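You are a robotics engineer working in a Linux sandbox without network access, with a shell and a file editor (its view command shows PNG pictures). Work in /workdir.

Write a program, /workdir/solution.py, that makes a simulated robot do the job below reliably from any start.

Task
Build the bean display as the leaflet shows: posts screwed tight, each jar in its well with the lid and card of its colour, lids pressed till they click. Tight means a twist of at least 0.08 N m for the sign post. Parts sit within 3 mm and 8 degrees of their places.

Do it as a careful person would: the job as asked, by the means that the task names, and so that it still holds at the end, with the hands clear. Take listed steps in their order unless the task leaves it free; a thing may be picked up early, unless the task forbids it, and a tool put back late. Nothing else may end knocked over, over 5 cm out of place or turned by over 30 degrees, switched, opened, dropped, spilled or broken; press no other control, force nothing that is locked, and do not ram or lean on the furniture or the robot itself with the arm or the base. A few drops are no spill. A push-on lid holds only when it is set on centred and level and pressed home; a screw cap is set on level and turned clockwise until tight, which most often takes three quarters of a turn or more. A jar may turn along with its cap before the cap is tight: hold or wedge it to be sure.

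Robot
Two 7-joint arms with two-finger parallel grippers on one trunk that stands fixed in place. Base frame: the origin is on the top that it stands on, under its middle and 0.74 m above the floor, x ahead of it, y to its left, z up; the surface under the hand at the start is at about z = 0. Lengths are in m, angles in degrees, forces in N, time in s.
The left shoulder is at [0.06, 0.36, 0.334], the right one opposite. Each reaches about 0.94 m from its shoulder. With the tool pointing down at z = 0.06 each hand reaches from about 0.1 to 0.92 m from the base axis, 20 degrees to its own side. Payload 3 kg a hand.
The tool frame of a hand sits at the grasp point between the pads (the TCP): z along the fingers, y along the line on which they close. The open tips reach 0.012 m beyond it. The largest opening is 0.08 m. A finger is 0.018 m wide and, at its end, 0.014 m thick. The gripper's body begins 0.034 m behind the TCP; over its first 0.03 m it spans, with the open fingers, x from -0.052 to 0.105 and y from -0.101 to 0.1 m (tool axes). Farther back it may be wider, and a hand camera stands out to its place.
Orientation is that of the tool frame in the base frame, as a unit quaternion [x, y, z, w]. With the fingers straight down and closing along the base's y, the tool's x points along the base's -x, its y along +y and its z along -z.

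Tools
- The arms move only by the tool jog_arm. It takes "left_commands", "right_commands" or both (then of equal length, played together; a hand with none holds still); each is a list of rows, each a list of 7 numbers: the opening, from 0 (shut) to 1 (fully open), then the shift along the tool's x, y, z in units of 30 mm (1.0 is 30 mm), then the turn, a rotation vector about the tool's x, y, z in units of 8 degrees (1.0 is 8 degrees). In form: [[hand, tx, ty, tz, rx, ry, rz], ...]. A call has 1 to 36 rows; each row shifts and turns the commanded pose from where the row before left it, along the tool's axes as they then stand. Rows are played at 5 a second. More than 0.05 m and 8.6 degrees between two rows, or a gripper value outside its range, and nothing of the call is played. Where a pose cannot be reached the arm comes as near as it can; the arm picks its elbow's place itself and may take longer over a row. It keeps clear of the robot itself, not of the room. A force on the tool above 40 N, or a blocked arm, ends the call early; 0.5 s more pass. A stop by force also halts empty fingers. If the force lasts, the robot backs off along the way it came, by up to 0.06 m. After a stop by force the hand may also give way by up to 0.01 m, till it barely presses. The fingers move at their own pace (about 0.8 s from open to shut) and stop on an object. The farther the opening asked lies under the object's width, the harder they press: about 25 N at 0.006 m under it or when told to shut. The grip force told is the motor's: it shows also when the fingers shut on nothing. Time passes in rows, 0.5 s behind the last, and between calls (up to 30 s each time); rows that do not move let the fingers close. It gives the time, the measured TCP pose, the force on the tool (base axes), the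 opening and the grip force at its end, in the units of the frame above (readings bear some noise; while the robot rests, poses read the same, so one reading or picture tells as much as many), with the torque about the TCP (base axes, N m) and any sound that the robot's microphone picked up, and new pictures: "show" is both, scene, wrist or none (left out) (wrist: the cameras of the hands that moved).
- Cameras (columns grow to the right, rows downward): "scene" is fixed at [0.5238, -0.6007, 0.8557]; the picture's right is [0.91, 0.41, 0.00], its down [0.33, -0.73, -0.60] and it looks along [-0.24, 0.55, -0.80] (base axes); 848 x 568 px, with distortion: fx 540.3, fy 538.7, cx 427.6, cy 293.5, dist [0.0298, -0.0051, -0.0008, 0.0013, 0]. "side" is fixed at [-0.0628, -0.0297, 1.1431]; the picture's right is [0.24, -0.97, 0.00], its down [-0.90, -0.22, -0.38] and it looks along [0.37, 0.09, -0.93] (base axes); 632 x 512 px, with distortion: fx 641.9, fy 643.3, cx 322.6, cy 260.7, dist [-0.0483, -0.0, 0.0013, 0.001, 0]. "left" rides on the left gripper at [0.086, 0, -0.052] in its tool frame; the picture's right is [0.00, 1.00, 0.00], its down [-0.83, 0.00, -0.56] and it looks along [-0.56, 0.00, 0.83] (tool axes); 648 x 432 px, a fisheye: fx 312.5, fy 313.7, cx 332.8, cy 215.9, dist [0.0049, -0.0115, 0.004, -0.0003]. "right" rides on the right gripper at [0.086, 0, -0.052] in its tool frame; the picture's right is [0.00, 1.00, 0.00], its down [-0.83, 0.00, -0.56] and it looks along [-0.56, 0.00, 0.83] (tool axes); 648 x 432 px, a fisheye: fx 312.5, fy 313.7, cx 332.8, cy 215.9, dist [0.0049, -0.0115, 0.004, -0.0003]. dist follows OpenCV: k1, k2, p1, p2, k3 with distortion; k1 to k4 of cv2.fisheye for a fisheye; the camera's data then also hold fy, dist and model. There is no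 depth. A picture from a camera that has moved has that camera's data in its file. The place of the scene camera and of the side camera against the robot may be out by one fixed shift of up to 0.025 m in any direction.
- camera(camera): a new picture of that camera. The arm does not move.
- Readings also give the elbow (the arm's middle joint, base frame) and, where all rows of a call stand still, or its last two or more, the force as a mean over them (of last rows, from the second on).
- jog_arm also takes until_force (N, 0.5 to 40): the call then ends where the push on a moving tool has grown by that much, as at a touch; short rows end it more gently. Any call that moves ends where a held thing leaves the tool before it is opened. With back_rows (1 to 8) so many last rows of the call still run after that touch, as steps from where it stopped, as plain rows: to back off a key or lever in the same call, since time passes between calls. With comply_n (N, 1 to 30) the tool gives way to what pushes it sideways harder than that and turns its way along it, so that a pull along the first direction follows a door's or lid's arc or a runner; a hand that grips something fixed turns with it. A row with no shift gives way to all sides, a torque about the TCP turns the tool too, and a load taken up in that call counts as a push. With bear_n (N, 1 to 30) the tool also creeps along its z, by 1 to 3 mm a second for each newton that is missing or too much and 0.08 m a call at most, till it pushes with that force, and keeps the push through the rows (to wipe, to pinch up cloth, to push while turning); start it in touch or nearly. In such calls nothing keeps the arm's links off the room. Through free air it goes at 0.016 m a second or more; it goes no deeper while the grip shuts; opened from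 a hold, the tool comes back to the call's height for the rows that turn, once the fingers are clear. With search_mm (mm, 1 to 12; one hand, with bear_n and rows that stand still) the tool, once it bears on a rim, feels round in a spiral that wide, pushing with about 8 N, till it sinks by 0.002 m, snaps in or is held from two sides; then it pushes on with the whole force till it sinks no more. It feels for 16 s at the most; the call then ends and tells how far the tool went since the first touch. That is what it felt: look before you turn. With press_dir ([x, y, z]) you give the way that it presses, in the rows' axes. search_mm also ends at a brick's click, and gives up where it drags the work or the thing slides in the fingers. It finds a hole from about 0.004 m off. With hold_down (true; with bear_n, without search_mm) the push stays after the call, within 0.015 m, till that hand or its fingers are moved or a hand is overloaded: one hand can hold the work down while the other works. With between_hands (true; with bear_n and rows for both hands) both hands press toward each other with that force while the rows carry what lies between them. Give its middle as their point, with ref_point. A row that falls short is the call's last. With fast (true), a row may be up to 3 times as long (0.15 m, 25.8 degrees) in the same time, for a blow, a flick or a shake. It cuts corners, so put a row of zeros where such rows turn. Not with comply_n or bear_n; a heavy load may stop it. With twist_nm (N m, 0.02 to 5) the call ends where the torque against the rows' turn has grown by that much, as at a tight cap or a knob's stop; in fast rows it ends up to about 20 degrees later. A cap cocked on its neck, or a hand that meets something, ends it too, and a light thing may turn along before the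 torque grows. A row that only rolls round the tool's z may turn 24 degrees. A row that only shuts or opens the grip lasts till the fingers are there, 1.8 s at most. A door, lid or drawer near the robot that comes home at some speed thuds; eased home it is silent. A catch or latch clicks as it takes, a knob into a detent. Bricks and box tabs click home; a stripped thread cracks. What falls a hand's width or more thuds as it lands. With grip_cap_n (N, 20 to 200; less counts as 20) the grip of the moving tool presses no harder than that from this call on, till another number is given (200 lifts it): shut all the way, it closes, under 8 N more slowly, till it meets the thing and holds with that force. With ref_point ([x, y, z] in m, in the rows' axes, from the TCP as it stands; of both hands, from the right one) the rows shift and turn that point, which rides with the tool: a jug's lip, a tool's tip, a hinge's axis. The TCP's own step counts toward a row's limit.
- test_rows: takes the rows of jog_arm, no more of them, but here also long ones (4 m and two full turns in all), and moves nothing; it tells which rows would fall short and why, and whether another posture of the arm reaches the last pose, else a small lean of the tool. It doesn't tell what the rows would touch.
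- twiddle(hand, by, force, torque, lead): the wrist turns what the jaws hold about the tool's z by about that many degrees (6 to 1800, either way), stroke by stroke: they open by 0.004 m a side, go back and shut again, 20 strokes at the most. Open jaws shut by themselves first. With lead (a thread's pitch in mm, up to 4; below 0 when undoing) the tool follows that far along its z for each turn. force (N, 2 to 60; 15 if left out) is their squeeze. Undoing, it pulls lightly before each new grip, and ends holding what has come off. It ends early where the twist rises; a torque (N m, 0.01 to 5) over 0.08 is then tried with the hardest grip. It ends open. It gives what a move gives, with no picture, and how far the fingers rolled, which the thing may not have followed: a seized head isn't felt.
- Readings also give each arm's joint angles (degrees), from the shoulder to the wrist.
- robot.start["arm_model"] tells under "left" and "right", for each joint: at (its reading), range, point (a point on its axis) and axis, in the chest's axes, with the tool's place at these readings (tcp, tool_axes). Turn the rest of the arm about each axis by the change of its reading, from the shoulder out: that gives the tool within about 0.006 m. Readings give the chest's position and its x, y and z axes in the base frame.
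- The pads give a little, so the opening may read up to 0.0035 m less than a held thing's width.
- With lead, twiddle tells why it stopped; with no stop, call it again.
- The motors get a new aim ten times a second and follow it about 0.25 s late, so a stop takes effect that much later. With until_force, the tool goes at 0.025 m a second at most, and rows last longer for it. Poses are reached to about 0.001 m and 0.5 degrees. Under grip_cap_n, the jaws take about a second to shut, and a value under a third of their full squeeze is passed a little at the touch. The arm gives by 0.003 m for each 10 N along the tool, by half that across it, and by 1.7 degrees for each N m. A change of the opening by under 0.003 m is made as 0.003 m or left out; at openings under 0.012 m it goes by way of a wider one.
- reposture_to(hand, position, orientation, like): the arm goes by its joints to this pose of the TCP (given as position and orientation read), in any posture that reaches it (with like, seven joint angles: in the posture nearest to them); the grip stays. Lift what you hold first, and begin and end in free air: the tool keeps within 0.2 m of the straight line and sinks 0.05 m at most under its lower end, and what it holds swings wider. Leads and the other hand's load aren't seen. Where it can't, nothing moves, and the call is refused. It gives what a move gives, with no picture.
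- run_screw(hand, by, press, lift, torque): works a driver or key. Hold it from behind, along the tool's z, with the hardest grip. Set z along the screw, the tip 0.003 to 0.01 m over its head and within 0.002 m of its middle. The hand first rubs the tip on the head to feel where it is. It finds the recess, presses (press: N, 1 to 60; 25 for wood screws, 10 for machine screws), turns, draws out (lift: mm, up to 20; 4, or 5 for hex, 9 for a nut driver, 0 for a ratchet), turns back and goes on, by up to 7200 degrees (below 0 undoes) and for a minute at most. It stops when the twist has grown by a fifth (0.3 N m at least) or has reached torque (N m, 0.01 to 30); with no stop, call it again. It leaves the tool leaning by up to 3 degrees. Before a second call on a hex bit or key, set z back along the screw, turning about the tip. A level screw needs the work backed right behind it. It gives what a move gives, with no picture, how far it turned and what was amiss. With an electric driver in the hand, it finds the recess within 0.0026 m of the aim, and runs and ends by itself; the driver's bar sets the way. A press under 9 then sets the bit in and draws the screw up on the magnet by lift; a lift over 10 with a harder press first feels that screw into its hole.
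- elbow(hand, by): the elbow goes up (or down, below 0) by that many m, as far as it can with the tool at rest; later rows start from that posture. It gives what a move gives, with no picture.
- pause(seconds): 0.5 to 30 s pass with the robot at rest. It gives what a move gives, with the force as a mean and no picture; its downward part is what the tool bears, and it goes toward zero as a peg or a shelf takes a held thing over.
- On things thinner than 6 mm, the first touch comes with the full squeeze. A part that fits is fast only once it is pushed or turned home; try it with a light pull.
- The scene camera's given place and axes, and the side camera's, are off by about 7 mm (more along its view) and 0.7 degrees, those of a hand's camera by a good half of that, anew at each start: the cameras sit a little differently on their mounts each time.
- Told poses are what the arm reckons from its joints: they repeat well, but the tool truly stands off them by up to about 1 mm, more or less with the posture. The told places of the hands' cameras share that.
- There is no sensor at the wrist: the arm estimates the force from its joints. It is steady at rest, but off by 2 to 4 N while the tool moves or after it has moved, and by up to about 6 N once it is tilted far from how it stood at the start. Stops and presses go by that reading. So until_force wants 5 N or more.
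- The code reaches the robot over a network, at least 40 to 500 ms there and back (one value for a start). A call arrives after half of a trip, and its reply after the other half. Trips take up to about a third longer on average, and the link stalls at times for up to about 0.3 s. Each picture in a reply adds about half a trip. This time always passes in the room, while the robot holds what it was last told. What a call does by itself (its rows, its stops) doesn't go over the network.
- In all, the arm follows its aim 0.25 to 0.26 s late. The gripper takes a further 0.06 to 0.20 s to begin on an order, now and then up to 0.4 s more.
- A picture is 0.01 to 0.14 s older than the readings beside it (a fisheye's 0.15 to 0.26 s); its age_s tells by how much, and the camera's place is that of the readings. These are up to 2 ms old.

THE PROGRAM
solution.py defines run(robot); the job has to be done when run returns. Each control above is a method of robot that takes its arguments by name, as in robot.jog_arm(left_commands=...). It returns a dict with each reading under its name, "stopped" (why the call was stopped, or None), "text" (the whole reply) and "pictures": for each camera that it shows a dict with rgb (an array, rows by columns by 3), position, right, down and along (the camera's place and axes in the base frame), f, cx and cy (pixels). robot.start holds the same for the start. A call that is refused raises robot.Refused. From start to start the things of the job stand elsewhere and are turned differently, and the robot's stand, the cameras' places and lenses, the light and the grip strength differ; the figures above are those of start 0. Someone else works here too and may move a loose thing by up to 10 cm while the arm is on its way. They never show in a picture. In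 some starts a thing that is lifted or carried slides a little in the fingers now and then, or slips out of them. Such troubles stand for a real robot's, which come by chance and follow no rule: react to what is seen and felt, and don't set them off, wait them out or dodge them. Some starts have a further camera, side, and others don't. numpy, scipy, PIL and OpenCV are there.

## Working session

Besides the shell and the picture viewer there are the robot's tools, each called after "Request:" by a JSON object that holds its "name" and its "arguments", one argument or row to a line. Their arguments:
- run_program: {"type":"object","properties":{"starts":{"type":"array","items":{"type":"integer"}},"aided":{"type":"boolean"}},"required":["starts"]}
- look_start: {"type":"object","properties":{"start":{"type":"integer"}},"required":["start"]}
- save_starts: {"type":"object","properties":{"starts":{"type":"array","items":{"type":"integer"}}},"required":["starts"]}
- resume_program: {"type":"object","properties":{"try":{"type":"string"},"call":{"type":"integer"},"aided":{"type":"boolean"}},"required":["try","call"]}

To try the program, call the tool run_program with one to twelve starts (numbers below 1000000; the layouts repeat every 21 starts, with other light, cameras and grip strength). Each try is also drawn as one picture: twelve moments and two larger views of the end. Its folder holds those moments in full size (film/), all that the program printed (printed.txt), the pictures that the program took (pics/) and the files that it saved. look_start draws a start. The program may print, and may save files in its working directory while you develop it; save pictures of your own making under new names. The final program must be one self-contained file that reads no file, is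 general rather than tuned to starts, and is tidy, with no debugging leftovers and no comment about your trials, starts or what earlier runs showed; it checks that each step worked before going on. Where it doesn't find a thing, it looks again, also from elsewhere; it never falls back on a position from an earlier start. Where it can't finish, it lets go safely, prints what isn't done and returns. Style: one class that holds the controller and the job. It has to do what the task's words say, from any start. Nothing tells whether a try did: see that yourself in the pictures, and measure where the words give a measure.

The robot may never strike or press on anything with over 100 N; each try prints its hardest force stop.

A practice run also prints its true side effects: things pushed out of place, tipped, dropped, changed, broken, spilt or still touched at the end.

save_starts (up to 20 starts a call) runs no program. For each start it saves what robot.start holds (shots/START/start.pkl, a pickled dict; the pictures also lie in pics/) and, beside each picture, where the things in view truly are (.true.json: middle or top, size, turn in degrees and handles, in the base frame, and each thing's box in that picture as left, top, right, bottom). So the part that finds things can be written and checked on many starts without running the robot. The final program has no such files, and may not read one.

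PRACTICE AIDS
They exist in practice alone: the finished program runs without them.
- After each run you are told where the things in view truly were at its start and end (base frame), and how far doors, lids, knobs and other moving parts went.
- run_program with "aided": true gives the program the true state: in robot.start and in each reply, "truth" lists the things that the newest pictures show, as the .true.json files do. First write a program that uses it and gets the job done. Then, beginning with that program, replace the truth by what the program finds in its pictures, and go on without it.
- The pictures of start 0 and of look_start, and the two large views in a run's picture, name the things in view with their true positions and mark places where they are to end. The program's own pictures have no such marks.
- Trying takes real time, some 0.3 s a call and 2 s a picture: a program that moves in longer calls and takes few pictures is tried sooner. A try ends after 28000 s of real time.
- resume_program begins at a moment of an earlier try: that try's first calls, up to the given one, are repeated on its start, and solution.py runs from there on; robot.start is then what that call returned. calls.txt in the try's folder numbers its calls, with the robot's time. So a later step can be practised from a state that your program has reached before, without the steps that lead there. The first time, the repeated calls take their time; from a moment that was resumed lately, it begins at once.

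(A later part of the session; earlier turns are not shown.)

```bash
cd /workdir/dev; ls -la; wc -l p*.py; cat build.sh
```

```text
total 312
drwxr-xr-x 3 agent agent  4096 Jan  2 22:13 .
drwxr-xr-x 8 agent agent  4096 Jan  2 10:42 ..
-rw-r--r-- 1 agent agent  2855 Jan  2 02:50 base_x.py
-rwxr-xr-x 1 agent agent   307 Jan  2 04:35 build.sh
-rw-r--r-- 1 agent agent  4758 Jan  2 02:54 calib1.py
-rw-r--r-- 1 agent agent  1200 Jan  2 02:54 calib2.py
-rw-r--r-- 1 agent agent  2420 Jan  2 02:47 cam.py
-rw-r--r-- 1 agent agent  1521 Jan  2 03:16 cover.py
-rw-r--r-- 1 agent agent  1603 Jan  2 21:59 e1.py
-rw-r--r-- 1 agent agent  1084 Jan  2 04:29 e2.py
-rw-r--r-- 1 agent agent  1690 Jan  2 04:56 e3.py
-rw-r--r-- 1 agent agent   512 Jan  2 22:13 e_all.py
-rw-r--r-- 1 agent agent  5102 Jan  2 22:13 e_head.py
-rw-r--r-- 1 agent agent     1 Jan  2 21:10 e_lib.py
-rw-r--r-- 1 agent agent   216 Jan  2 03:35 e_survey.py
-rw-r--r-- 1 agent agent  2147 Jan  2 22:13 fake.py
-rwxr-xr-x 1 agent agent   229 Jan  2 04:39 log.sh
-rw-r--r-- 1 agent agent 85569 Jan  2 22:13 main.py
-rw-r--r-- 1 agent agent   676 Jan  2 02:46 mont.py
-rw-r--r-- 1 agent agent   600 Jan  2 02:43 montage.py
-rw-r--r-- 1 agent agent  4279 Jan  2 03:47 off.py
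drwxr-xr-x 2 agent agent  4096 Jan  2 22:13 out
-rw-r--r-- 1 agent agent 16894 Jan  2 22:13 p1_geom.py
-rw-r--r-- 1 agent agent 18834 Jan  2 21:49 p2_vision.py
-rw-r--r-- 1 agent agent 13833 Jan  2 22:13 p3_motion.py
-rw-r--r-- 1 agent agent  8861 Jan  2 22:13 p4_look.py
-rw-r--r-- 1 agent agent  5120 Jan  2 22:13 p5_plan.py
-rw-r--r-- 1 agent agent 13495 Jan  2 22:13 p6_handle.py
-rw-r--r-- 1 agent agent  8532 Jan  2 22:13 p7_job.py
-rw-r--r-- 1 agent agent    49 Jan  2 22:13 p9_run.py
-rw-r--r-- 1 agent agent  1214 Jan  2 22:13 plantest.py
-rwxr-xr-x 1 agent agent   341 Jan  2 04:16 res.sh
-rw-r--r-- 1 agent agent   982 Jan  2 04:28 show.py
-rw-r--r-- 1 agent agent   368 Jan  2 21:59 t.py
-rw-r--r-- 1 agent agent   825 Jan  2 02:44 truth.py
-rw-r--r-- 1 agent agent   752 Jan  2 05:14 why.py
  352 p1_geom.py
  351 p2_vision.py
  263 p3_motion.py
  155 p4_look.py
   78 p5_plan.py
  251 p6_handle.py
  161 p7_job.py
    4 p9_run.py
   20 plantest.py
 1635 total
#!/bin/bash
# build.sh [experiment.py]  (experiment gets dev/e_head.py in front)
cd /workdir; cat dev/p[0-8]_*.py > dev/main.py
if [ -n "$1" ]; then cat dev/main.py dev/e_head.py dev/e_lib.py $1 > solution.py; else cat dev/main.py dev/p9_*.py > solution.py 2>/dev/null; fi
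python3 -m py_compile solution.py
```

```bash
cd /workdir/dev; cat p0*.py p1_geom.py
```

```text
"""Builds the bean display: posts, jars, lids, cards, header sign and finials, in the leaflet's order.

Things are found with the hand cameras, which are calibrated on the display's base. Every grasp and
every way is planned against a model of the arms and of all that stands on the table. Lengths are in
metres and angles in degrees. A thing's frame has its origin in the middle of its underside, z up.
"""
import heapq
import itertools
from types import SimpleNamespace as Record

import cv2
import numpy as np
from scipy.ndimage import gaussian_filter1d
from scipy.optimize import least_squares
from scipy.spatial.transform import Rotation

HANDS = ("left", "right")
SIDE = {"left": 1, "right": -1}
COLOURS = ("red", "green", "blue", "yellow")
STEPS = ("post", "jar", "lid", "card", "sign", "finial")
EX, EY, UP = np.eye(3)
FULL_OPENING = 0.08
CAMERA_AT = np.array([0.086, 0.0, -0.052])
CAMERA_ALONG = np.array([-0.562, 0.0, 0.827])
FOLDED = np.array([0.0, -25, 0, 130, 0, 75, 0])

# The base, in its own frame: x toward its back, y to the left.
BASE_TOP = 0.028
BASE_HALF = (0.064, 0.185)
HOLE_X, HOLE_Y, HOLE_RADIUS = 0.044, 0.165, 0.0033
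WELL_X, WELL_RADIUS, WELL_DEPTH = 0.004, 0.0265, 0.014
SLOT_X, SLOT_HALF, SLOT_DEPTH = -0.047, (0.0025, 0.029), 0.014
STATIONS = (0.126, 0.042, -0.042, -0.126)

# The loose parts.
STUD, WOOD, PIN = 0.010, 0.095, 0.058
WOOD_RADIUS, PIN_RADIUS = 0.009, 0.004
JAR_RADIUS, JAR_HEIGHT, LABEL = 0.0254, 0.062, (0.014, 0.047)
LID_RADIUS, LID_HEIGHT, LID_DEPTH = 0.026, 0.015, 0.010
FINIAL_RADIUS, FINIAL_HEIGHT, FINIAL_DEPTH = 0.010, 0.026, 0.013
CARD_HALF, SIGN_HALF = (0.002, 0.028, 0.023), (0.009, 0.18, 0.0225)
SIGN_HOLE_RADIUS = 0.005
HOLDER_TOP, RACK_FLOOR = 0.018, 0.005

# The coloured discs of the leaflet's view from above.
DISC_RADIUS, DISC_HEIGHT, DISC_PITCH, LEAFLET_LEAN = 0.0118, 0.0467, 0.0417, 33
DISCS_AT = np.array([0.026, -0.102, 0.0])

# How each kind is handled: its width between the pads; how deep it goes into its seat, and how far short
# of that it may stop; the turns that leave it the same; the heights and shifts at which it may be gripped.
ROUND, FLAT = np.arange(0, 360, 15), np.array([0, 180])
HANDLING = {kind: Record(**dict(zip(("width", "depth", "short", "turns", "heights", "shifts"), row)))
            for kind, row in {
    "post": (2 * PIN_RADIUS, STUD, 0.005, ROUND, (0.136,), (0,)),
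    "jar": (2 * JAR_RADIUS, WELL_DEPTH, 0.003, ROUND, (0.043, 0.049), (0,)),
    "lid": (2 * LID_RADIUS, LID_DEPTH, 0.005, ROUND, (0.0145,), (0,)),
    "card": (2 * CARD_HALF[0], SLOT_DEPTH, 0.002, FLAT, (0.044, 0.049), (0, 0.01, -0.01, 0.018, -0.018)),
    "sign": (2 * SIGN_HALF[0], PIN, 0.003, FLAT, (0.038, 0.044, 0.0495), (0, 0.01, -0.01, 0.02, -0.02)),
    "finial": (2 * FINIAL_RADIUS, FINIAL_DEPTH, 0.004, ROUND, (0.0155, 0.022), (0, 0.005, -0.005)),
}.items()}
PITCHES = (0, 15, -15, 30, -30, 42, -42, 52)
# The lids leave the fingers no room to open lower down, so a card slides the last of its way by itself.
CARD_SLIDE = 0.007
# Room that the fingers leave, and how high over a seat's mouth the hand travels and takes its aim.
APPROACH_PLAY, RELEASE_PLAY, NARROWEST, RISE, HOVER = 0.016, 0.006, 0.012, 0.055, 0.028
TIGHT, THREAD_PITCH, THREAD_TURN, CLICK_FORCE = 0.08, 1.0, 1000, 30
# How far the arm gives for each newton, and how far the rack may be slid out of a pedestal's way.
GIVE, RACK_SHIFT = 0.0003, 0.033
PEDESTALS = np.array([[0.06, 0.36, 0], [0.06, -0.36, 0]])

WANTED = [("post", None, 2), ("finial", None, 2), ("sign", None, 1),
          *((kind, colour, 1) for kind in ("jar", "lid", "card", "disc") for colour in COLOURS)]


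# ---------------------------------------------------------------------------------------- geometry

def unit(v):
    return v / (np.linalg.norm(v, axis=-1, keepdims=True) + 1e-12)


def spin(axis, degrees):
    """The rotation matrices about an axis by one or many angles."""
    angles = np.radians(np.asarray(degrees, float))[..., None, None]
    cross = np.cross(np.eye(3), axis)
    return np.eye(3) + np.sin(angles) * cross + (1 - np.cos(angles)) * (cross @ cross)


def turn_vector(matrices):
    return Rotation.from_matrix(matrices).as_rotvec(degrees=True)


def turn_matrix(vectors):
    return Rotation.from_rotvec(vectors, degrees=True).as_matrix()


def levelled(R, axis=UP):
    """R after the least turn that brings its given axis upright."""
    now = R @ axis
    cross = np.cross(now, UP)
    angle = np.degrees(np.arctan2(np.linalg.norm(cross, axis=-1), now[..., 2]))
    return turn_matrix(unit(cross) * angle[..., None]) @ R


def lean(R):
    return np.degrees(np.arccos(np.clip(R[..., 2, 2], -1, 1)))


def heading(R):
    return np.degrees(np.arctan2(R[..., 1, 0], R[..., 0, 0]))


def pointing_down(yaw=0.0, pitch=0.0):
    """The tool's axes; a positive pitch lifts the hand camera's side."""
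    return spin(UP, yaw) @ np.diag([-1.0, 1.0, -1.0]) @ spin(EY, pitch)


def solid(centre, half, rounding=0.0, R=np.eye(3)):
    """A box whose upright edges are rounded; with full rounding, a cylinder."""
    return Record(centre=np.array(centre, float), half=np.array(half, float), rounding=rounding, R=R)


def cylinder(radius, low, high, x=0.0, y=0.0):
    return solid([x, y, (low + high) / 2], [radius, radius, (high - low) / 2], radius)


def placed(solids, p, R):
    return [solid(p + R @ s.centre, s.half, s.rounding, R @ s.R) for s in solids]


def part(kind, p, R=np.eye(3), colour=None):
    """A thing, or a site for one; so much of it is sunk out of sight, and its host is what it sits on."""
    return Record(kind=kind, colour=colour, p=np.array(p, float), R=R, sunk=SLOT_DEPTH * (kind == "card"),
                  match=0.0, cover=0.0, host=None, parked=False)


def distance_to(body, points):
    """The signed distance of points from a solid."""
    q = np.abs((points - body.centre) @ body.R) - body.half
    x, y, z = q[..., 0] + body.rounding, q[..., 1] + body.rounding, q[..., 2]
    flat = np.hypot(np.maximum(x, 0), np.maximum(y, 0)) + np.minimum(np.maximum(x, y), 0) - body.rounding
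    return np.hypot(np.maximum(flat, 0), np.maximum(z, 0)) + np.minimum(np.maximum(flat, z), 0)


def gap_to(solids, centres, radii, enough=0.06):
    """For each of many sets of balls, its least distance from the solids, up to what is enough."""
    middle = centres.mean(1)
    extent = (np.linalg.norm(centres - middle[:, None], axis=-1) + radii).max(1)
    least = np.full(len(centres), enough)
    for body in solids:
        near = distance_to(body, middle) - extent < least
        if near.any():
            least[near] = np.minimum(least[near], (distance_to(body, centres[near]) - radii).min(1))
    return least


def gap_between(centres, radii, others, other_radii):
    """For each of many sets of balls, its least distance from other balls."""
    square = ((centres ** 2).sum(-1)[..., None] + (others ** 2).sum(-1)[..., None, :]
              - 2 * centres @ np.swapaxes(others, -1, -2))
    return (np.sqrt(np.maximum(square, 0)) - radii[:, None] - other_radii).min((1, 2))


def balls_in(low, high, radius):
    """Balls (x, y, z, radius) that fill a box."""
    spans = [np.linspace(a + radius, b - radius, int(np.ceil((b - a) / radius / 2 - 0.1)))
             if b - a > 2.2 * radius else [(a + b) / 2] for a, b in zip(low, high)]
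    return np.array(np.meshgrid(*spans, [radius])).reshape(4, -1).T


def balls_along(start, end, radius, count):
    return np.c_[np.linspace(start, end, count), np.full(count, radius)]


def hand_balls(hand, opening):
    """The gripper, its camera and the last link, in the tool frame."""
    pad = opening / 2
    finger = np.vstack([balls_in([-0.009, pad, -0.006], [0.009, pad + 0.0145, 0.012], 0.0025),
                        balls_in([-0.010, pad + 0.004, -0.015], [0.010, pad + 0.020, -0.007], 0.004),
                        balls_in([-0.010, pad + 0.002, -0.034], [0.010, pad + 0.026, -0.017], 0.004)])
    ring = spin(UP, np.arange(0, 360, 30)) @ [0.036, 0.0, -0.114]
    return np.vstack([finger, finger * [1, -1, 1, 1], np.c_[ring, np.full(len(ring), 0.009)],
                      balls_in([-0.021, -0.103, -0.046], [0.021, 0.103, -0.034], 0.006),
                      balls_along([0, -0.082, -0.058], [0, 0.082, -0.058], 0.023, 9),
                      balls_along([0, -0.078, -0.094], [0, 0.078, -0.094], 0.026, 8),
                      balls_in([-0.053, -0.018, -0.080], [-0.029, 0.018, -0.042], 0.006),
                      balls_along([0.035, 0, -0.090], [0.07, 0, -0.073], 0.009, 3),
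                      [[0.093, 0, -0.062, 0.021], [0, 0, -0.088, 0.034], [0, 0, -0.150, 0.045],
                       [0, SIDE[hand] * 0.062, -0.130, 0.032]]])


# What each kind of thing takes up, in its own frame.
BULK = {
    "base": [solid([0, 0, BASE_TOP / 2], [*BASE_HALF, BASE_TOP / 2], 0.004)],
    "post": [cylinder(WOOD_RADIUS, -STUD, WOOD), cylinder(PIN_RADIUS, WOOD, WOOD + PIN)],
    "jar": [cylinder(JAR_RADIUS, 0, JAR_HEIGHT)],
    "lid": [cylinder(LID_RADIUS, 0, LID_HEIGHT)],
    "card": [solid([0, 0, CARD_HALF[2]], CARD_HALF)],
    "sign": [solid([0, 0, SIGN_HALF[2]], SIGN_HALF)],
    "finial": [cylinder(FINIAL_RADIUS, 0, FINIAL_HEIGHT)],
    "holder": [solid([0, 0, HOLDER_TOP / 2], [0.023, 0.052, HOLDER_TOP / 2])],
    "rack": [solid([0, 0, 0.008], [0.045, 0.082, 0.008])],
    "leaflet": [solid([0.086, 0, 0.127], [0.005, 0.215, 0.156], R=spin(EY, 33)),
                solid([0.13, 0, 0.03], [0.07, 0.215, 0.03])],
}
# The table and the walls ahead and behind; the robot's mast, and the berth that it gives its arms' feet.
ROOM = [solid([0.3, 0, -0.5], [1.5, 1.5, 0.5]), solid([1.215, 0, 0.5], [0.5, 1.5, 1]),
        solid([-0.95, 0, 0.5], [0.5, 1.5, 1])]
MAST = [cylinder(0.052, 0, 0.07), cylinder(0.04, 0, 0.09), solid([-0.02, 0, 0.096], [0.094, 0.028, 0.013], 0.005),
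        solid([-0.09, 0, 0.55], [0.021, 0.021, 0.47], 0.021, spin(EY, -11.3))]
FEET = [piece for x, y, _ in PEDESTALS for piece in (
    cylinder(0.107, 0, 0.152, x, y), cylinder(0.076, 0, 0.3, x, y), cylinder(0.092, 0.2, 0.42, x, y),
    solid([x - 0.078, y, 0.02], [0.085, 0.102, 0.02], 0.01))]
# Until the table has been surveyed, anything may stand here.
UNSEEN = [solid([0.35, 0, 0.09], [0.4, 0.9, 0.09]), solid([0.67, 0, 0.135], [0.1, 0.9, 0.135])]


def bulk_of(thing, margin=0.0):
    return [solid(s.centre, s.half + margin, s.rounding + margin, s.R)
            for s in placed(BULK[thing.kind], thing.p, thing.R)]


def balls_of(kind):
    """Balls that stand for a thing, in its own frame."""
    return np.vstack([balls_in(s.centre - s.half, s.centre + s.half, max(s.half.min(), 0.005)) for s in BULK[kind]])


def altered(thing, **changes):
    return Record(**{**vars(thing), **changes})


def root(thing):
    """What a thing sits on in the end, short of the table."""
    return thing if thing.host is None else root(thing.host)


def midway(things, lengthwise):
    """The pose on the table amid some things, with its y along the given direction."""
    return (np.mean([thing.p for thing in things], 0) * [1, 1, 0],
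            spin(UP, np.degrees(np.arctan2(-lengthwise[0], lengthwise[1]))))


def grips_for(kind):
    """The poses that a thing may have in the tool frame, the plainest first."""
    how, grips = HANDLING[kind], []
    for height, shift, pitch in itertools.product(how.heights, how.shifts, PITCHES):
        R = pointing_down(90, pitch)
        lowest = 0.0025 + 0.012 * abs(R[2, 2]) + 0.009 * abs(R[2, 0])
        cost = (abs(pitch) / (5 if kind == "post" else 20) + abs(shift) / (max(how.shifts) or 1) * 0.8
                + abs(height - how.heights[0]) / 0.007)
        grips.append(Record(p=-R.T @ [0, shift, max(height, lowest)], R=R.T, cost=cost))
    return sorted(grips, key=lambda grip: grip.cost)


def tool_at(thing, grip, turns):
    """The tool's poses for a grip on a thing, turned about the thing's axis."""
    R = thing.R @ spin(UP, turns) @ grip.R.T
    return thing.p - R @ grip.p, R


# -------------------------------------------------------------------------------------- kinematics

def arm_from(start, hand):
    """An arm's joints and the balls that stand for its links, in the base frame."""
    model = start["arm_model"][hand]
    chest, origin = np.array(start["chest axes"]).T, np.array(start["chest position"])
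    point, axis = np.array(model["point"]) @ chest.T + origin, unit(np.array(model["axis"]) @ chest.T)
    R = Rotation.from_matrix(chest @ np.array(model["tool_axes"]).T).as_matrix()
    tcp = chest @ model["tcp"] + origin
    shoulder, upper, elbow, wrist = point[1], point[2], point[3], point[5]
    forearm = axis[4] * np.sign(axis[4] @ (elbow - wrist))
    inner = -SIDE[hand] * axis[5]
    links = [(1, balls_along(shoulder - 0.07 * axis[1], shoulder + 0.07 * axis[1], 0.064, 3)),
             (1, balls_along(0.7 * shoulder + 0.3 * upper, 0.1 * shoulder + 0.9 * upper, 0.064, 4)),
             (3, balls_along(elbow - 0.055 * axis[3], elbow + 0.055 * axis[3], 0.060, 3)),
             (4, balls_along(wrist + 0.31 * forearm, wrist + 0.21 * forearm, 0.062, 3)),
             (4, balls_along(wrist + 0.16 * forearm + 0.06 * inner,
                             wrist + 0.06 * forearm + 0.08 * inner, 0.044, 3)),
             (4, balls_along(wrist + 0.075 * inner, wrist, 0.056, 3)),
             (5, balls_along(tcp - 0.19 * R[:, 2], tcp - 0.25 * R[:, 2], 0.048, 2))]
    return Record(at=np.array(model["at"]), limits=np.array(model["range"]).T, point=point, axis=axis,
                  tcp=tcp, R=R, balls=np.vstack([balls for _, balls in links]),
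                  link=np.concatenate([[link] * len(balls) for link, balls in links]))


def link_motions(arm, q):
    """How each link is turned and shifted in the postures q, from where the model has it."""
    R, t = np.tile(np.eye(3), (len(q), 1, 1)), np.zeros((len(q), 3))
    turns, shifts = [], []
    for j in range(7):
        pivot = R @ arm.point[j] + t
        R = R @ spin(arm.axis[j], q[:, j] - arm.at[j])
        t = pivot - R @ arm.point[j]
        turns.append(R)
        shifts.append(t)
    return np.stack(turns, 1), np.stack(shifts, 1)


def tool_pose(arm, q):
    turns, shifts = link_motions(arm, q)
    return turns[:, 6] @ arm.tcp + shifts[:, 6], turns[:, 6] @ arm.R


def link_balls(arm, q):
    turns, shifts = link_motions(arm, q)
    return np.einsum("nmij,mj->nmi", turns[:, arm.link], arm.balls[:, :3]) + shifts[:, arm.link]


def solve_arm(arm, q, p, R, rounds=30, ease=True):
    """Postures near q that bring the tool to the poses, and which of them truly do."""
    q = np.array(q, float)
    low, high = arm.limits[0] + 3, arm.limits[1] - 3
    for count in range(rounds + 1):
        turns, shifts = link_motions(arm, q)
        tip = turns[:, 6] @ arm.tcp + shifts[:, 6]
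        twist = np.radians(turn_vector(R @ np.swapaxes(turns[:, 6] @ arm.R, 1, 2)))
        error = np.c_[p - tip, 0.3 * twist]
        if count == rounds:
            return q, np.linalg.norm(error, axis=1) < 0.001
        axes = np.einsum("njab,jb->nja", turns, arm.axis)
        pivots = np.einsum("njab,jb->nja", turns, arm.point) + shifts
        jacobian = np.concatenate([np.cross(axes, tip[:, None] - pivots), 0.3 * axes], 2)
        room = np.minimum(q - low, high - q)
        willing = np.clip(room / 8, 0.03, 1)[..., None]
        drift = np.zeros_like(q)
        if ease and count < rounds - 4:
            drift = np.radians(np.clip(12 - room, 0, 12) * np.sign(low + high - 2 * q)) / 3
        normal = np.swapaxes(jacobian, 1, 2) @ (jacobian * willing) + 1e-4 * np.eye(6)
        rest = error - np.einsum("nj,njk->nk", drift, jacobian)
        step = np.degrees(drift + ((jacobian * willing) @ np.linalg.solve(normal, rest[..., None]))[..., 0])
        q = np.clip(q + step / np.maximum(1, np.abs(step).max(1, keepdims=True) / 20), low, high)


def seed_postures(arm, hand, p, R):
    """For each pose, first guesses with the elbow upright and swung to either side."""
    offset = p - 0.2 * R[:, :, 2] - arm.point[0]
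    bearing = -SIDE[hand] * np.degrees(np.arctan2(offset[:, 1], offset[:, 0]))
    roll = bearing + SIDE[hand] * heading(R @ np.diag([-1.0, 1.0, -1.0]))
    seeds = []
    for swing, wrist in ((0, 0), (45, 50), (-45, -50), (20, 110), (-20, -110)):
        q = np.tile([swing, 15, -swing, 140, wrist, 25 if abs(wrist) < 90 else 0, -wrist], (len(p), 1)) * 1.0
        q[:, 0] += bearing
        q[:, 6] = (q[:, 6] + roll + 225) % 360 - 225
        seeds.append(np.clip(q, arm.limits[0] + 10, arm.limits[1] - 10))
    return np.stack(seeds, 1)


def strain(arm, q):
    """How awkward postures are: near a joint's end, or with the elbow or the wrist swung out."""
    room = np.minimum(q - arm.limits[0], arm.limits[1] - q)
    room[..., 3] = np.minimum(room[..., 3] * 2, q[..., 3] - 30)
    return ((np.clip(1 - room / 22, 0, None) ** 2).sum(-1) * 3
            + (q[..., 2] / 110) ** 2 + (q[..., 4] / 110) ** 2)cat: 'p0*.py': No such file or directory
```

```bash
cd /workdir/dev; cat p2_vision.py
```

```text
# ---------------------------------------------------------------------------------------- outlines
# An outline has a row for each sample of an edge: its point, the way out of its face, that face's
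# normal and the next face's. The edge shows where only the first of the two faces is seen.

def edge(paint, point, outward, own, other):
    return paint, np.hstack(np.broadcast_arrays(*np.atleast_2d(point, outward, own, other)))


def round_edges(profile, count=36, x=0.0, y=0.0):
    """The edges of a turned shape; each of its corners (radius, height) names the paint from there on."""
    corners = np.array([corner[:2] for corner in profile])
    paints = [corner[2] for corner in profile]
    along = unit(np.diff(corners, axis=0))
    normals = along[:, ::-1] * [1, -1]
    angles, half_step, axis = np.arange(count) * 360 / count, 180 / count, np.array([x, y, 0])

    def ring(v, turn=0.0):
        return spin(UP, angles + turn) @ [v[0], 0, v[1]]

    edges = []
    for i, paint in enumerate(paints[:-1]):
        for corner, j, sign in ((i, i - 1, -1), (i + 1, i + 1, 1)):
            if paint and corners[corner, 0] > 0:
                other = normals[j] if 0 <= j < len(normals) and paints[j] == paint else -normals[i]
                edges.append(edge(paint, axis + ring(corners[corner]), ring(sign * along[i]),
                                  ring(normals[i]), ring(other)))
        samples = int(np.ceil(abs(corners[i + 1, 1] - corners[i, 1]) / 0.004)) if paint else 0
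        for share in (np.arange(samples) + 0.5) / max(samples, 1):
            point = axis + ring(corners[i] + share * (corners[i + 1] - corners[i]))
            edges += [edge(paint, point, ring([1, 0], sign * 90), ring(normals[i], -sign * half_step),
                           ring(normals[i], sign * half_step)) for sign in (-1, 1)]
    return edges


def rim_points(half, way, spacing):
    """Points along the side of a rectangle that lies in the given direction."""
    along = half * (1 - np.abs(way))
    count = int(np.clip(2 * np.linalg.norm(along) / spacing, 3, 30))
    return half * way + along * (1.7 * (np.arange(count)[:, None] + 0.5) / count - 0.85)


def box_edges(paint, half, spacing=0.005):
    half, ways = np.array(half), np.vstack([np.eye(3), -np.eye(3)])
    return [edge(paint, half * (UP + own) + rim_points(half * (1 - np.abs(own)), way, spacing), way, own, way)
            for own in ways for way in ways if own @ way == 0]


def hollow_edges(x, y, z, radius, count, deep=True):
    """The rim of a hole; of a shallow one only the part behind which its shaded wall is seen."""
    radial = spin(UP, np.arange(count) * 360 / count) @ EX
    return [edge("shade", [x, y, z] + radius * radial, -radial, UP, -UP if deep else radial + 0.12 * UP)]


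def base_edges():
    edges = box_edges("wood", [*BASE_HALF, BASE_TOP / 2], 0.01)
    for way in (EX, EY, -EX, -EY):
        edges.append(edge("shade", BASE_TOP * UP + rim_points(np.r_[BASE_HALF, 0], way, 0.01),
                          way, UP, 0.1 * UP - way))
        edges += [edge("shade", [SLOT_X, y, BASE_TOP] + rim_points(np.r_[SLOT_HALF, 0], way, 0.008), -way, UP, -UP)
                  for y in STATIONS]
    for y in STATIONS:
        edges += hollow_edges(WELL_X, y, BASE_TOP, WELL_RADIUS, 36, deep=False)
    return edges + [rim for y in (HOLE_Y, -HOLE_Y) for rim in hollow_edges(HOLE_X, y, BASE_TOP, HOLE_RADIUS, 10)]


def outline_of(edges):
    rows = np.vstack([rows for _, rows in edges])
    point, outward, own, other = np.split(rows, 4, axis=1)
    return Record(point=point, tangent=unit(np.cross(own, outward)), own=own, other=other,
                  paint=np.concatenate([[paint] * len(rows) for paint, rows in edges]))


DOME = [(FINIAL_RADIUS * np.cos(a), FINIAL_HEIGHT + FINIAL_RADIUS * (np.sin(a) - 1), "brass")
        for a in np.radians([0, 15, 30, 45, 60, 75])]
PIN_PROFILE = [(PIN_RADIUS, WOOD, "brass"), (PIN_RADIUS, WOOD + PIN, "brass"), (0, WOOD + PIN, None)]
# The paint "own" stands for a thing's own colour.
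OUTLINES = {kind: outline_of(edges) for kind, edges in {
    "base": base_edges(),
    "post": [rim for rim in round_edges([(WOOD_RADIUS, 0, "timber"), (WOOD_RADIUS, WOOD, None), *PIN_PROFILE], 20)
             if rim[1][0, 2] != WOOD],
    "pin": round_edges([(PIN_RADIUS, WOOD + 2 * SIGN_HALF[2], "brass"), *PIN_PROFILE[1:]], 24),
    "jar": round_edges([(JAR_RADIUS, LABEL[0], "own"), (JAR_RADIUS, LABEL[1], None)], 48),
    "lid": round_edges([(LID_RADIUS, 0, "own"), (LID_RADIUS, LID_HEIGHT, "own"), (0, LID_HEIGHT, None)], 48),
    "finial": round_edges([(FINIAL_RADIUS, 0, "brass"), *DOME, (0, FINIAL_HEIGHT, None)], 24),
    "card": box_edges("own", CARD_HALF, 0.004),
    "sign": box_edges("dark", SIGN_HALF) + [rim for y in (HOLE_Y, -HOLE_Y) for rim in
                                            hollow_edges(0, y, 2 * SIGN_HALF[2], SIGN_HOLE_RADIUS, 16)],
    "disc": round_edges([(DISC_RADIUS, 0, "own"), (0, 0, None)], 24),
}.items()}
# A label's colour fades where the cosine at which it is seen is under this.
GLARE = {"jar": 0.25}
# For each paint: the middle and half width of its hue, and its least saturation.
PAINTS = {"red": (358, 13, 0.40), "green": (138, 30, 0.20), "blue": (219, 20, 0.35),
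          "yellow": (44, 11, 0.50), "brass": (42, 11, 0.45), "wood": (20, 13, 0.17), "timber": (20, 15, 0.15)}
# These paints are told from what lies behind them by being darker.
DARKER = ("dark", "timber")


# ---------------------------------------------------------------------------------------- pictures

def project(view, points):
    q = (points - view.p) @ view.R
    radius = np.hypot(q[..., 0], q[..., 1]) + 1e-12
    angle = np.arctan2(radius, q[..., 2])
    return q[..., :2] * (angle * np.polyval(view.lens, angle ** 2) / radius)[..., None] * view.focal + view.centre


def on_level(view, pixels, z):
    """Where the rays through pixels meet the height z."""
    flat = (pixels - view.centre) / view.focal
    angle = radius = np.linalg.norm(flat, axis=-1, keepdims=True)
    for _ in range(5):
        angle = radius / np.polyval(view.lens, angle ** 2)
    rays = np.concatenate([unit(flat) * np.sin(angle), np.cos(angle)], -1) @ view.R.T
    return view.p + rays * (z - view.p[2]) / np.minimum(rays[..., 2:], -0.05)


def sample(image, pixels):
    return cv2.remap(image, pixels.astype(np.float32), None, cv2.INTER_LINEAR)


def ramp(value, low, high):
    return np.clip((value - low) / (high - low), 0, 1)


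def paint_map(view, paint):
    """How much each pixel looks like a paint, from 0 to 1."""
    if paint not in view.maps:
        if not view.maps:
            view.maps["hsv"] = cv2.split(cv2.cvtColor(cv2.GaussianBlur(view.rgb, (0, 0), 0.7), cv2.COLOR_RGB2HSV))
        hue, saturation, value = view.maps["hsv"]
        if paint == "dark":
            around = cv2.medianBlur(np.minimum(value[::4, ::4], 255).astype(np.uint8), 51)
            likeness = ramp(value / (cv2.resize(around, value.shape[::-1]) + 1.0), 0.85, 0.4) * ramp(saturation, 0.42, 0.3)
        else:
            middle, width, least = PAINTS[paint]
            likeness = (ramp(np.abs((hue - middle + 180) % 360 - 180), width + 3, width - 3)
                        * ramp(saturation, 0.75 * least, 1.25 * least) * ramp(value, 8, 16))
        view.maps[paint] = likeness.astype(np.float32)
    return view.maps[paint]


def hidden(eye, points, solids):
    """Which points lie behind one of the solids."""
    blocked = np.zeros(len(points), bool)
    if not solids:
        return blocked
    turns, half = np.array([s.R for s in solids]), np.array([s.half for s in solids])[:, None]
    origin = (eye - np.array([s.centre for s in solids]))[:, None] @ turns
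    ray = (points - eye) @ turns + 1e-9
    ends = (np.array([-half, half]) - origin) / ray
    enter, leave = ends.min(0).max(-1), ends.max(0).min(-1)
    square = (ray[..., :2] ** 2).sum(-1)
    nearest = -(origin * ray)[..., :2].sum(-1) / square
    rounding = np.array([s.rounding for s in solids])[:, None]
    reach = np.hypot(half[..., 0] - rounding, half[..., 1] - rounding) + rounding
    inside = (reach ** 2 - ((origin + nearest[..., None] * ray)[..., :2] ** 2).sum(-1)) / square
    chord = np.sqrt(np.maximum(inside, 0))
    enter, leave = np.maximum(enter, nearest - chord), np.minimum(leave, nearest + chord)
    return ((enter < leave) & (leave > 0) & (enter < 1 - 0.002 / np.linalg.norm(ray, axis=-1))).any(0)


def hand_solids(width):
    """What the gripper hides from its own camera, in the tool frame."""
    return [solid([0, 0, -0.07], [0.033, 0.11, 0.037])] + [piece for side in (-1, 1) for piece in (
        solid([0, side * (width / 2 + 0.008), 0.003], [0.0105, 0.009, 0.0105]),
        solid([0, side * (width / 2 + 0.015), -0.021], [0.012, 0.015, 0.016]))]


def in_frame(view, pixels, margin=4):
    size = np.array(view.rgb.shape[1::-1])
    return (((pixels > margin) & (pixels < size - 1 - margin)).all(-1)
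            & (np.linalg.norm(pixels - view.centre, axis=-1) < view.focal[0] - margin))


def showing(view, thing, solids):
    """Which samples of a thing's outline a view shows, and how many it would if nothing were in the way."""
    outline = OUTLINES[thing.kind]
    toward = unit((view.p - thing.p) @ thing.R - outline.point)
    rows = np.flatnonzero(((outline.own * toward).sum(1) > GLARE.get(thing.kind, 0))
                          & ((outline.other * toward).sum(1) <= 0) & (outline.point[:, 2] >= thing.sunk))
    points = outline.point[rows] @ thing.R.T + thing.p
    return rows[in_frame(view, project(view, points)) & ~hidden(view.p, points, view.solids + solids)], len(rows)


def find_edges(view, thing, rows, reach):
    """How far from the outline's samples, in pixels, the picture has their edges, and how surely."""
    outline = OUTLINES[thing.kind]
    points = outline.point[rows] @ thing.R.T + thing.p
    pixels = project(view, points)
    slopes = (project(view, points[:, None] + 1e-4 * np.eye(3)) - pixels[:, None]) / 1e-4
    along = unit(np.einsum("ni,nij->nj", outline.tangent[rows] @ thing.R.T, slopes))
    across = along[:, ::-1] * [-1, 1]
    steps = np.arange(-2 * np.ceil(reach) - 6, 2 * np.ceil(reach) + 7) / 2
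    line = pixels[:, None] + steps[:, None] * across[:, None]
    profile = sum(sample(view.rgb, line + shift * along[:, None]) for shift in (-0.7, 0, 0.7)) / 3
    change = 2 * gaussian_filter1d(profile, 1.6, axis=1, order=1)
    strength = np.linalg.norm(change, axis=2)
    brightening = change.sum(2) / (profile.sum(2) + 30)
    fitting = ramp(-brightening, 0.01, 0.06)
    for paint in set(outline.paint[rows]) - {"shade"}:
        these = outline.paint[rows] == paint
        likeness = sample(paint_map(view, thing.colour if paint == "own" else paint), line[these])
        inside, outside = np.roll(likeness, 3, 1), np.roll(likeness, -5, 1)
        fitting[these] = (ramp(inside, 0.1, 0.4) * ramp(brightening[these], 0.01, 0.06) if paint in DARKER
                          else ramp(inside - outside, 0.05, 0.6))
    peak = (strength >= np.roll(strength, 1, 1)) & (strength > np.roll(strength, -1, 1)) & (np.abs(steps) <= reach)
    fitting *= peak * ramp(strength, 2, 5)
    best = (fitting * np.sqrt(strength) * np.exp(-(steps / reach) ** 2)).argmax(1).clip(1, len(steps) - 2)
    before, at, after = (strength[np.arange(len(rows)), best + shift] for shift in (-1, 0, 1))
    offset = steps[best] + np.clip(0.25 * (before - after) / np.minimum(before - 2 * at + after, -1e-6), -0.5, 0.5)
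    pull = np.einsum("nij,nj->ni", slopes, across)
    return offset, fitting[np.arange(len(rows)), best], np.c_[pull, np.radians(np.cross(points - thing.p, pull))]


def fit(views, thing, freedom, reaches, solids):
    """A copy of the thing, moved so that its outline lies on the pictures' edges.

    Each row of freedom is a likely shift and turn. The copy's match is the share of its outline that
    was found, its cover how many whole outlines were in sight, and its doubt the spread left.
    """
    thing = altered(thing, match=0.0, cover=0.0)
    moved = np.zeros(len(freedom))
    for reach in reaches:
        shown = [(view, *showing(view, thing, solids)) for view in views]
        found = [find_edges(view, thing, rows, reach) for view, rows, _ in shown if len(rows) > 5]
        if not found:
            thing.match = thing.cover = 0.0
            return thing
        offset, sure, pull = (np.concatenate(column) for column in zip(*found))
        pull, step = pull @ freedom.T, np.zeros(len(freedom))
        for scale in reach * np.array([0.6, 0.4, 0.25, 0.2]):
            weight = sure / (1 + ((offset - pull @ step) / scale) ** 2) / max(1, reach / 2) ** 2
            normal = (pull.T * weight) @ pull + np.eye(len(freedom))
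            step = np.linalg.solve(normal, pull.T @ (weight * offset) - moved)
        moved += step
        thing.p, thing.R = thing.p + step @ freedom[:, :3], turn_matrix(step @ freedom[:, 3:]) @ thing.R
        thing.match = np.mean(sure * ramp(np.abs(offset - pull @ step), 2.2, 1.0))
        thing.cover = sum(len(rows) / max(whole, 1) for _, rows, whole in shown)
        thing.doubt = np.sqrt(np.diag(freedom.T @ np.linalg.solve(normal, freedom)))
    return thing


def certainty(thing):
    return thing.match * thing.cover / (thing.cover + 0.3)


def reaches(view, p, error):
    """Ever shorter reaches, in pixels, for a thing that may be off by so much."""
    return np.geomspace(max(4.0, error * view.focal[0] / np.linalg.norm(p - view.p)), 2, 4)


def free(*spreads):
    """The freedom of a pose whose six parts may be off by so much."""
    return np.diag(spreads)[np.flatnonzero(spreads)]


# ----------------------------------------------------------------------------------------- finding

def mounted(view, mount):
    """Puts a view where its camera truly is: off the told place by the mount's shift and turn."""
    view.p, view.R = view.told_p + view.told_R @ mount[:3], view.told_R @ turn_matrix(mount[3:])
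    return view


def find_bar(views, kind, paint, half, height):
    """The long flat-topped thing whose top best fills with a paint while its surroundings don't."""
    cell = 0.004
    grid = [0.0, -0.75, height] + cell * np.moveaxis(np.mgrid[:165, :375, :1], 0, -1)[:, :, 0]
    total, count = np.log(0.1), 1.0
    for view in views:
        pixels = project(view, grid)
        seen = in_frame(view, pixels) & (np.linalg.norm(grid - view.p, axis=-1) < 0.6)
        seen[seen] = ~hidden(view.p, grid[seen], view.solids[:5])
        total, count = total + seen * np.log(0.1 + sample(paint_map(view, paint), pixels)), count + seen
    likeness = np.exp(total / count).astype(np.float32)
    offsets = cell * np.moveaxis(np.mgrid[-55:56, -55:56], 0, -1)
    best = (-np.inf,)
    for yaw in range(-40, 41, 2):
        local = np.abs(offsets @ spin(UP, yaw)[:2, :2])
        inner, outer = (local < half).all(-1), (local < np.add(half, 0.02)).all(-1)
        kernel = inner / inner.sum() - 0.5 * (outer & ~inner) / (outer & ~inner).sum()
        _, score, _, (column, row) = cv2.minMaxLoc(cv2.filter2D(likeness, -1, kernel, borderType=cv2.BORDER_CONSTANT))
        best = max(best, (score, yaw, row, column))
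    return part(kind, grid[best[2], best[3]] * [1, 1, 0], spin(UP, best[1]))


def solve_mount(views, sightings):
    """The camera's mount, and the base's pose, that best explain where the views showed the base."""
    def misfit(x):
        top, R = x[6:9] + BASE_TOP * UP, spin(UP, x[9])
        errors = [x[:3] / 0.008, x[3:6] / 0.8, [x[8] / 0.0007]]
        for view, seen in zip(views, sightings):
            turn = view.told_R @ turn_matrix(x[3:6]) @ view.R.T
            place = view.told_p + view.told_R @ x[:3] + turn @ (seen.p + BASE_TOP * seen.R[:, 2] - view.p)
            errors += [(place - top) / 0.0005, turn_vector(turn @ seen.R @ R.T) / [0.15, 0.3, 0.08]]
        return np.concatenate(errors)

    guess = np.r_[np.zeros(6), sightings[0].p, heading(sightings[0].R)]
    x = least_squares(misfit, guess, x_scale=[0.005] * 3 + [1] * 3 + [0.005] * 3 + [1], loss="soft_l1").x
    return x[:6], x[6:9], spin(UP, x[9])


# How each kind is spotted: its paint, the height of the paint's middle, the paint's least and greatest
# area, and the height at which the kind stands.
SPOTS = {"jar": ("own", 0.03, 1e-4, 3e-3, 0.0), "lid": ("own", 0.011, 7e-4, 4e-3, 0.0),
         "card": ("own", 0.033, 8e-5, 4e-3, RACK_FLOOR), "finial": ("brass", 0.014, 1.2e-4, 1e-3, 0.0),
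         "post": ("brass", 0.148, 3e-5, 9e-4, HOLDER_TOP), "disc": ("own", DISC_HEIGHT, 1e-4, 9e-4, DISC_HEIGHT)}


def sliding(kind, spread):
    """The freedom of a thing that stands on the table."""
    return free(spread, spread, 0, 0, 0, 1000 * spread if kind in ("card", "sign", "base") else 0)


def spot(view, kind, colour, solids):
    """All that may be a thing of this kind and colour in one view."""
    paint, height, least, greatest, floor = SPOTS[kind]
    mask = paint_map(view, colour if paint == "own" else paint) > 0.5
    _, _, blobs, middles = cv2.connectedComponentsWithStats(mask.astype(np.uint8))
    found = []
    for area, p in zip(blobs[1:, cv2.CC_STAT_AREA], on_level(view, middles[1:], height)):
        away = np.linalg.norm(p - view.p)
        if not (least < area * (away / view.focal[0]) ** 2 < greatest and away < 0.62 and -0.06 < p[0] < 0.68):
            continue
        p = np.r_[p[:2] + (kind == "jar") * 0.7 * JAR_RADIUS * unit((p - view.p)[:2]), floor]
        R = spin(EY, LEAFLET_LEAN - 90) if kind == "disc" else np.eye(3)
        thing = fit([view], part(kind, p, R, colour), sliding(kind, 0.015), reaches(view, p, 0.014), solids)
        if thing.match > 0.45 and thing.cover > 0.4:
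            found.append(thing)
    return found


def search(views, kind, colour, solids):
    """The places of a kind and colour that the views agree on, the surest first."""
    if kind == "sign":
        rough = find_bar(views, "sign", "dark", SIGN_HALF[:2], 2 * SIGN_HALF[2])
        spotted = [part("sign", rough.p + shift * rough.R[:, 0], rough.R) for shift in (0, 0.009, -0.009, 0.018, -0.018)]
    else:
        spotted = [thing for view in views for thing in spot(view, kind, colour, solids)]
    tried, found = [], []
    for thing in sorted(spotted, key=certainty, reverse=True):
        if all(np.linalg.norm(thing.p - other.p) > 0.005 for other in tried + found) and len(found) < 8:
            tried.append(thing)
            near = sorted(views, key=lambda view: np.linalg.norm(view.p - thing.p))[:12]
            near = [view for view in near if np.linalg.norm(view.p - thing.p) < 0.6] or near
            found.append(fit(near, thing, sliding(kind, 0.005), (5, 3, 2.5), solids))
    found.sort(key=certainty, reverse=True)
    return [t for i, t in enumerate(found) if all(np.linalg.norm(t.p - other.p) > 0.018 for other in found[:i])]
```

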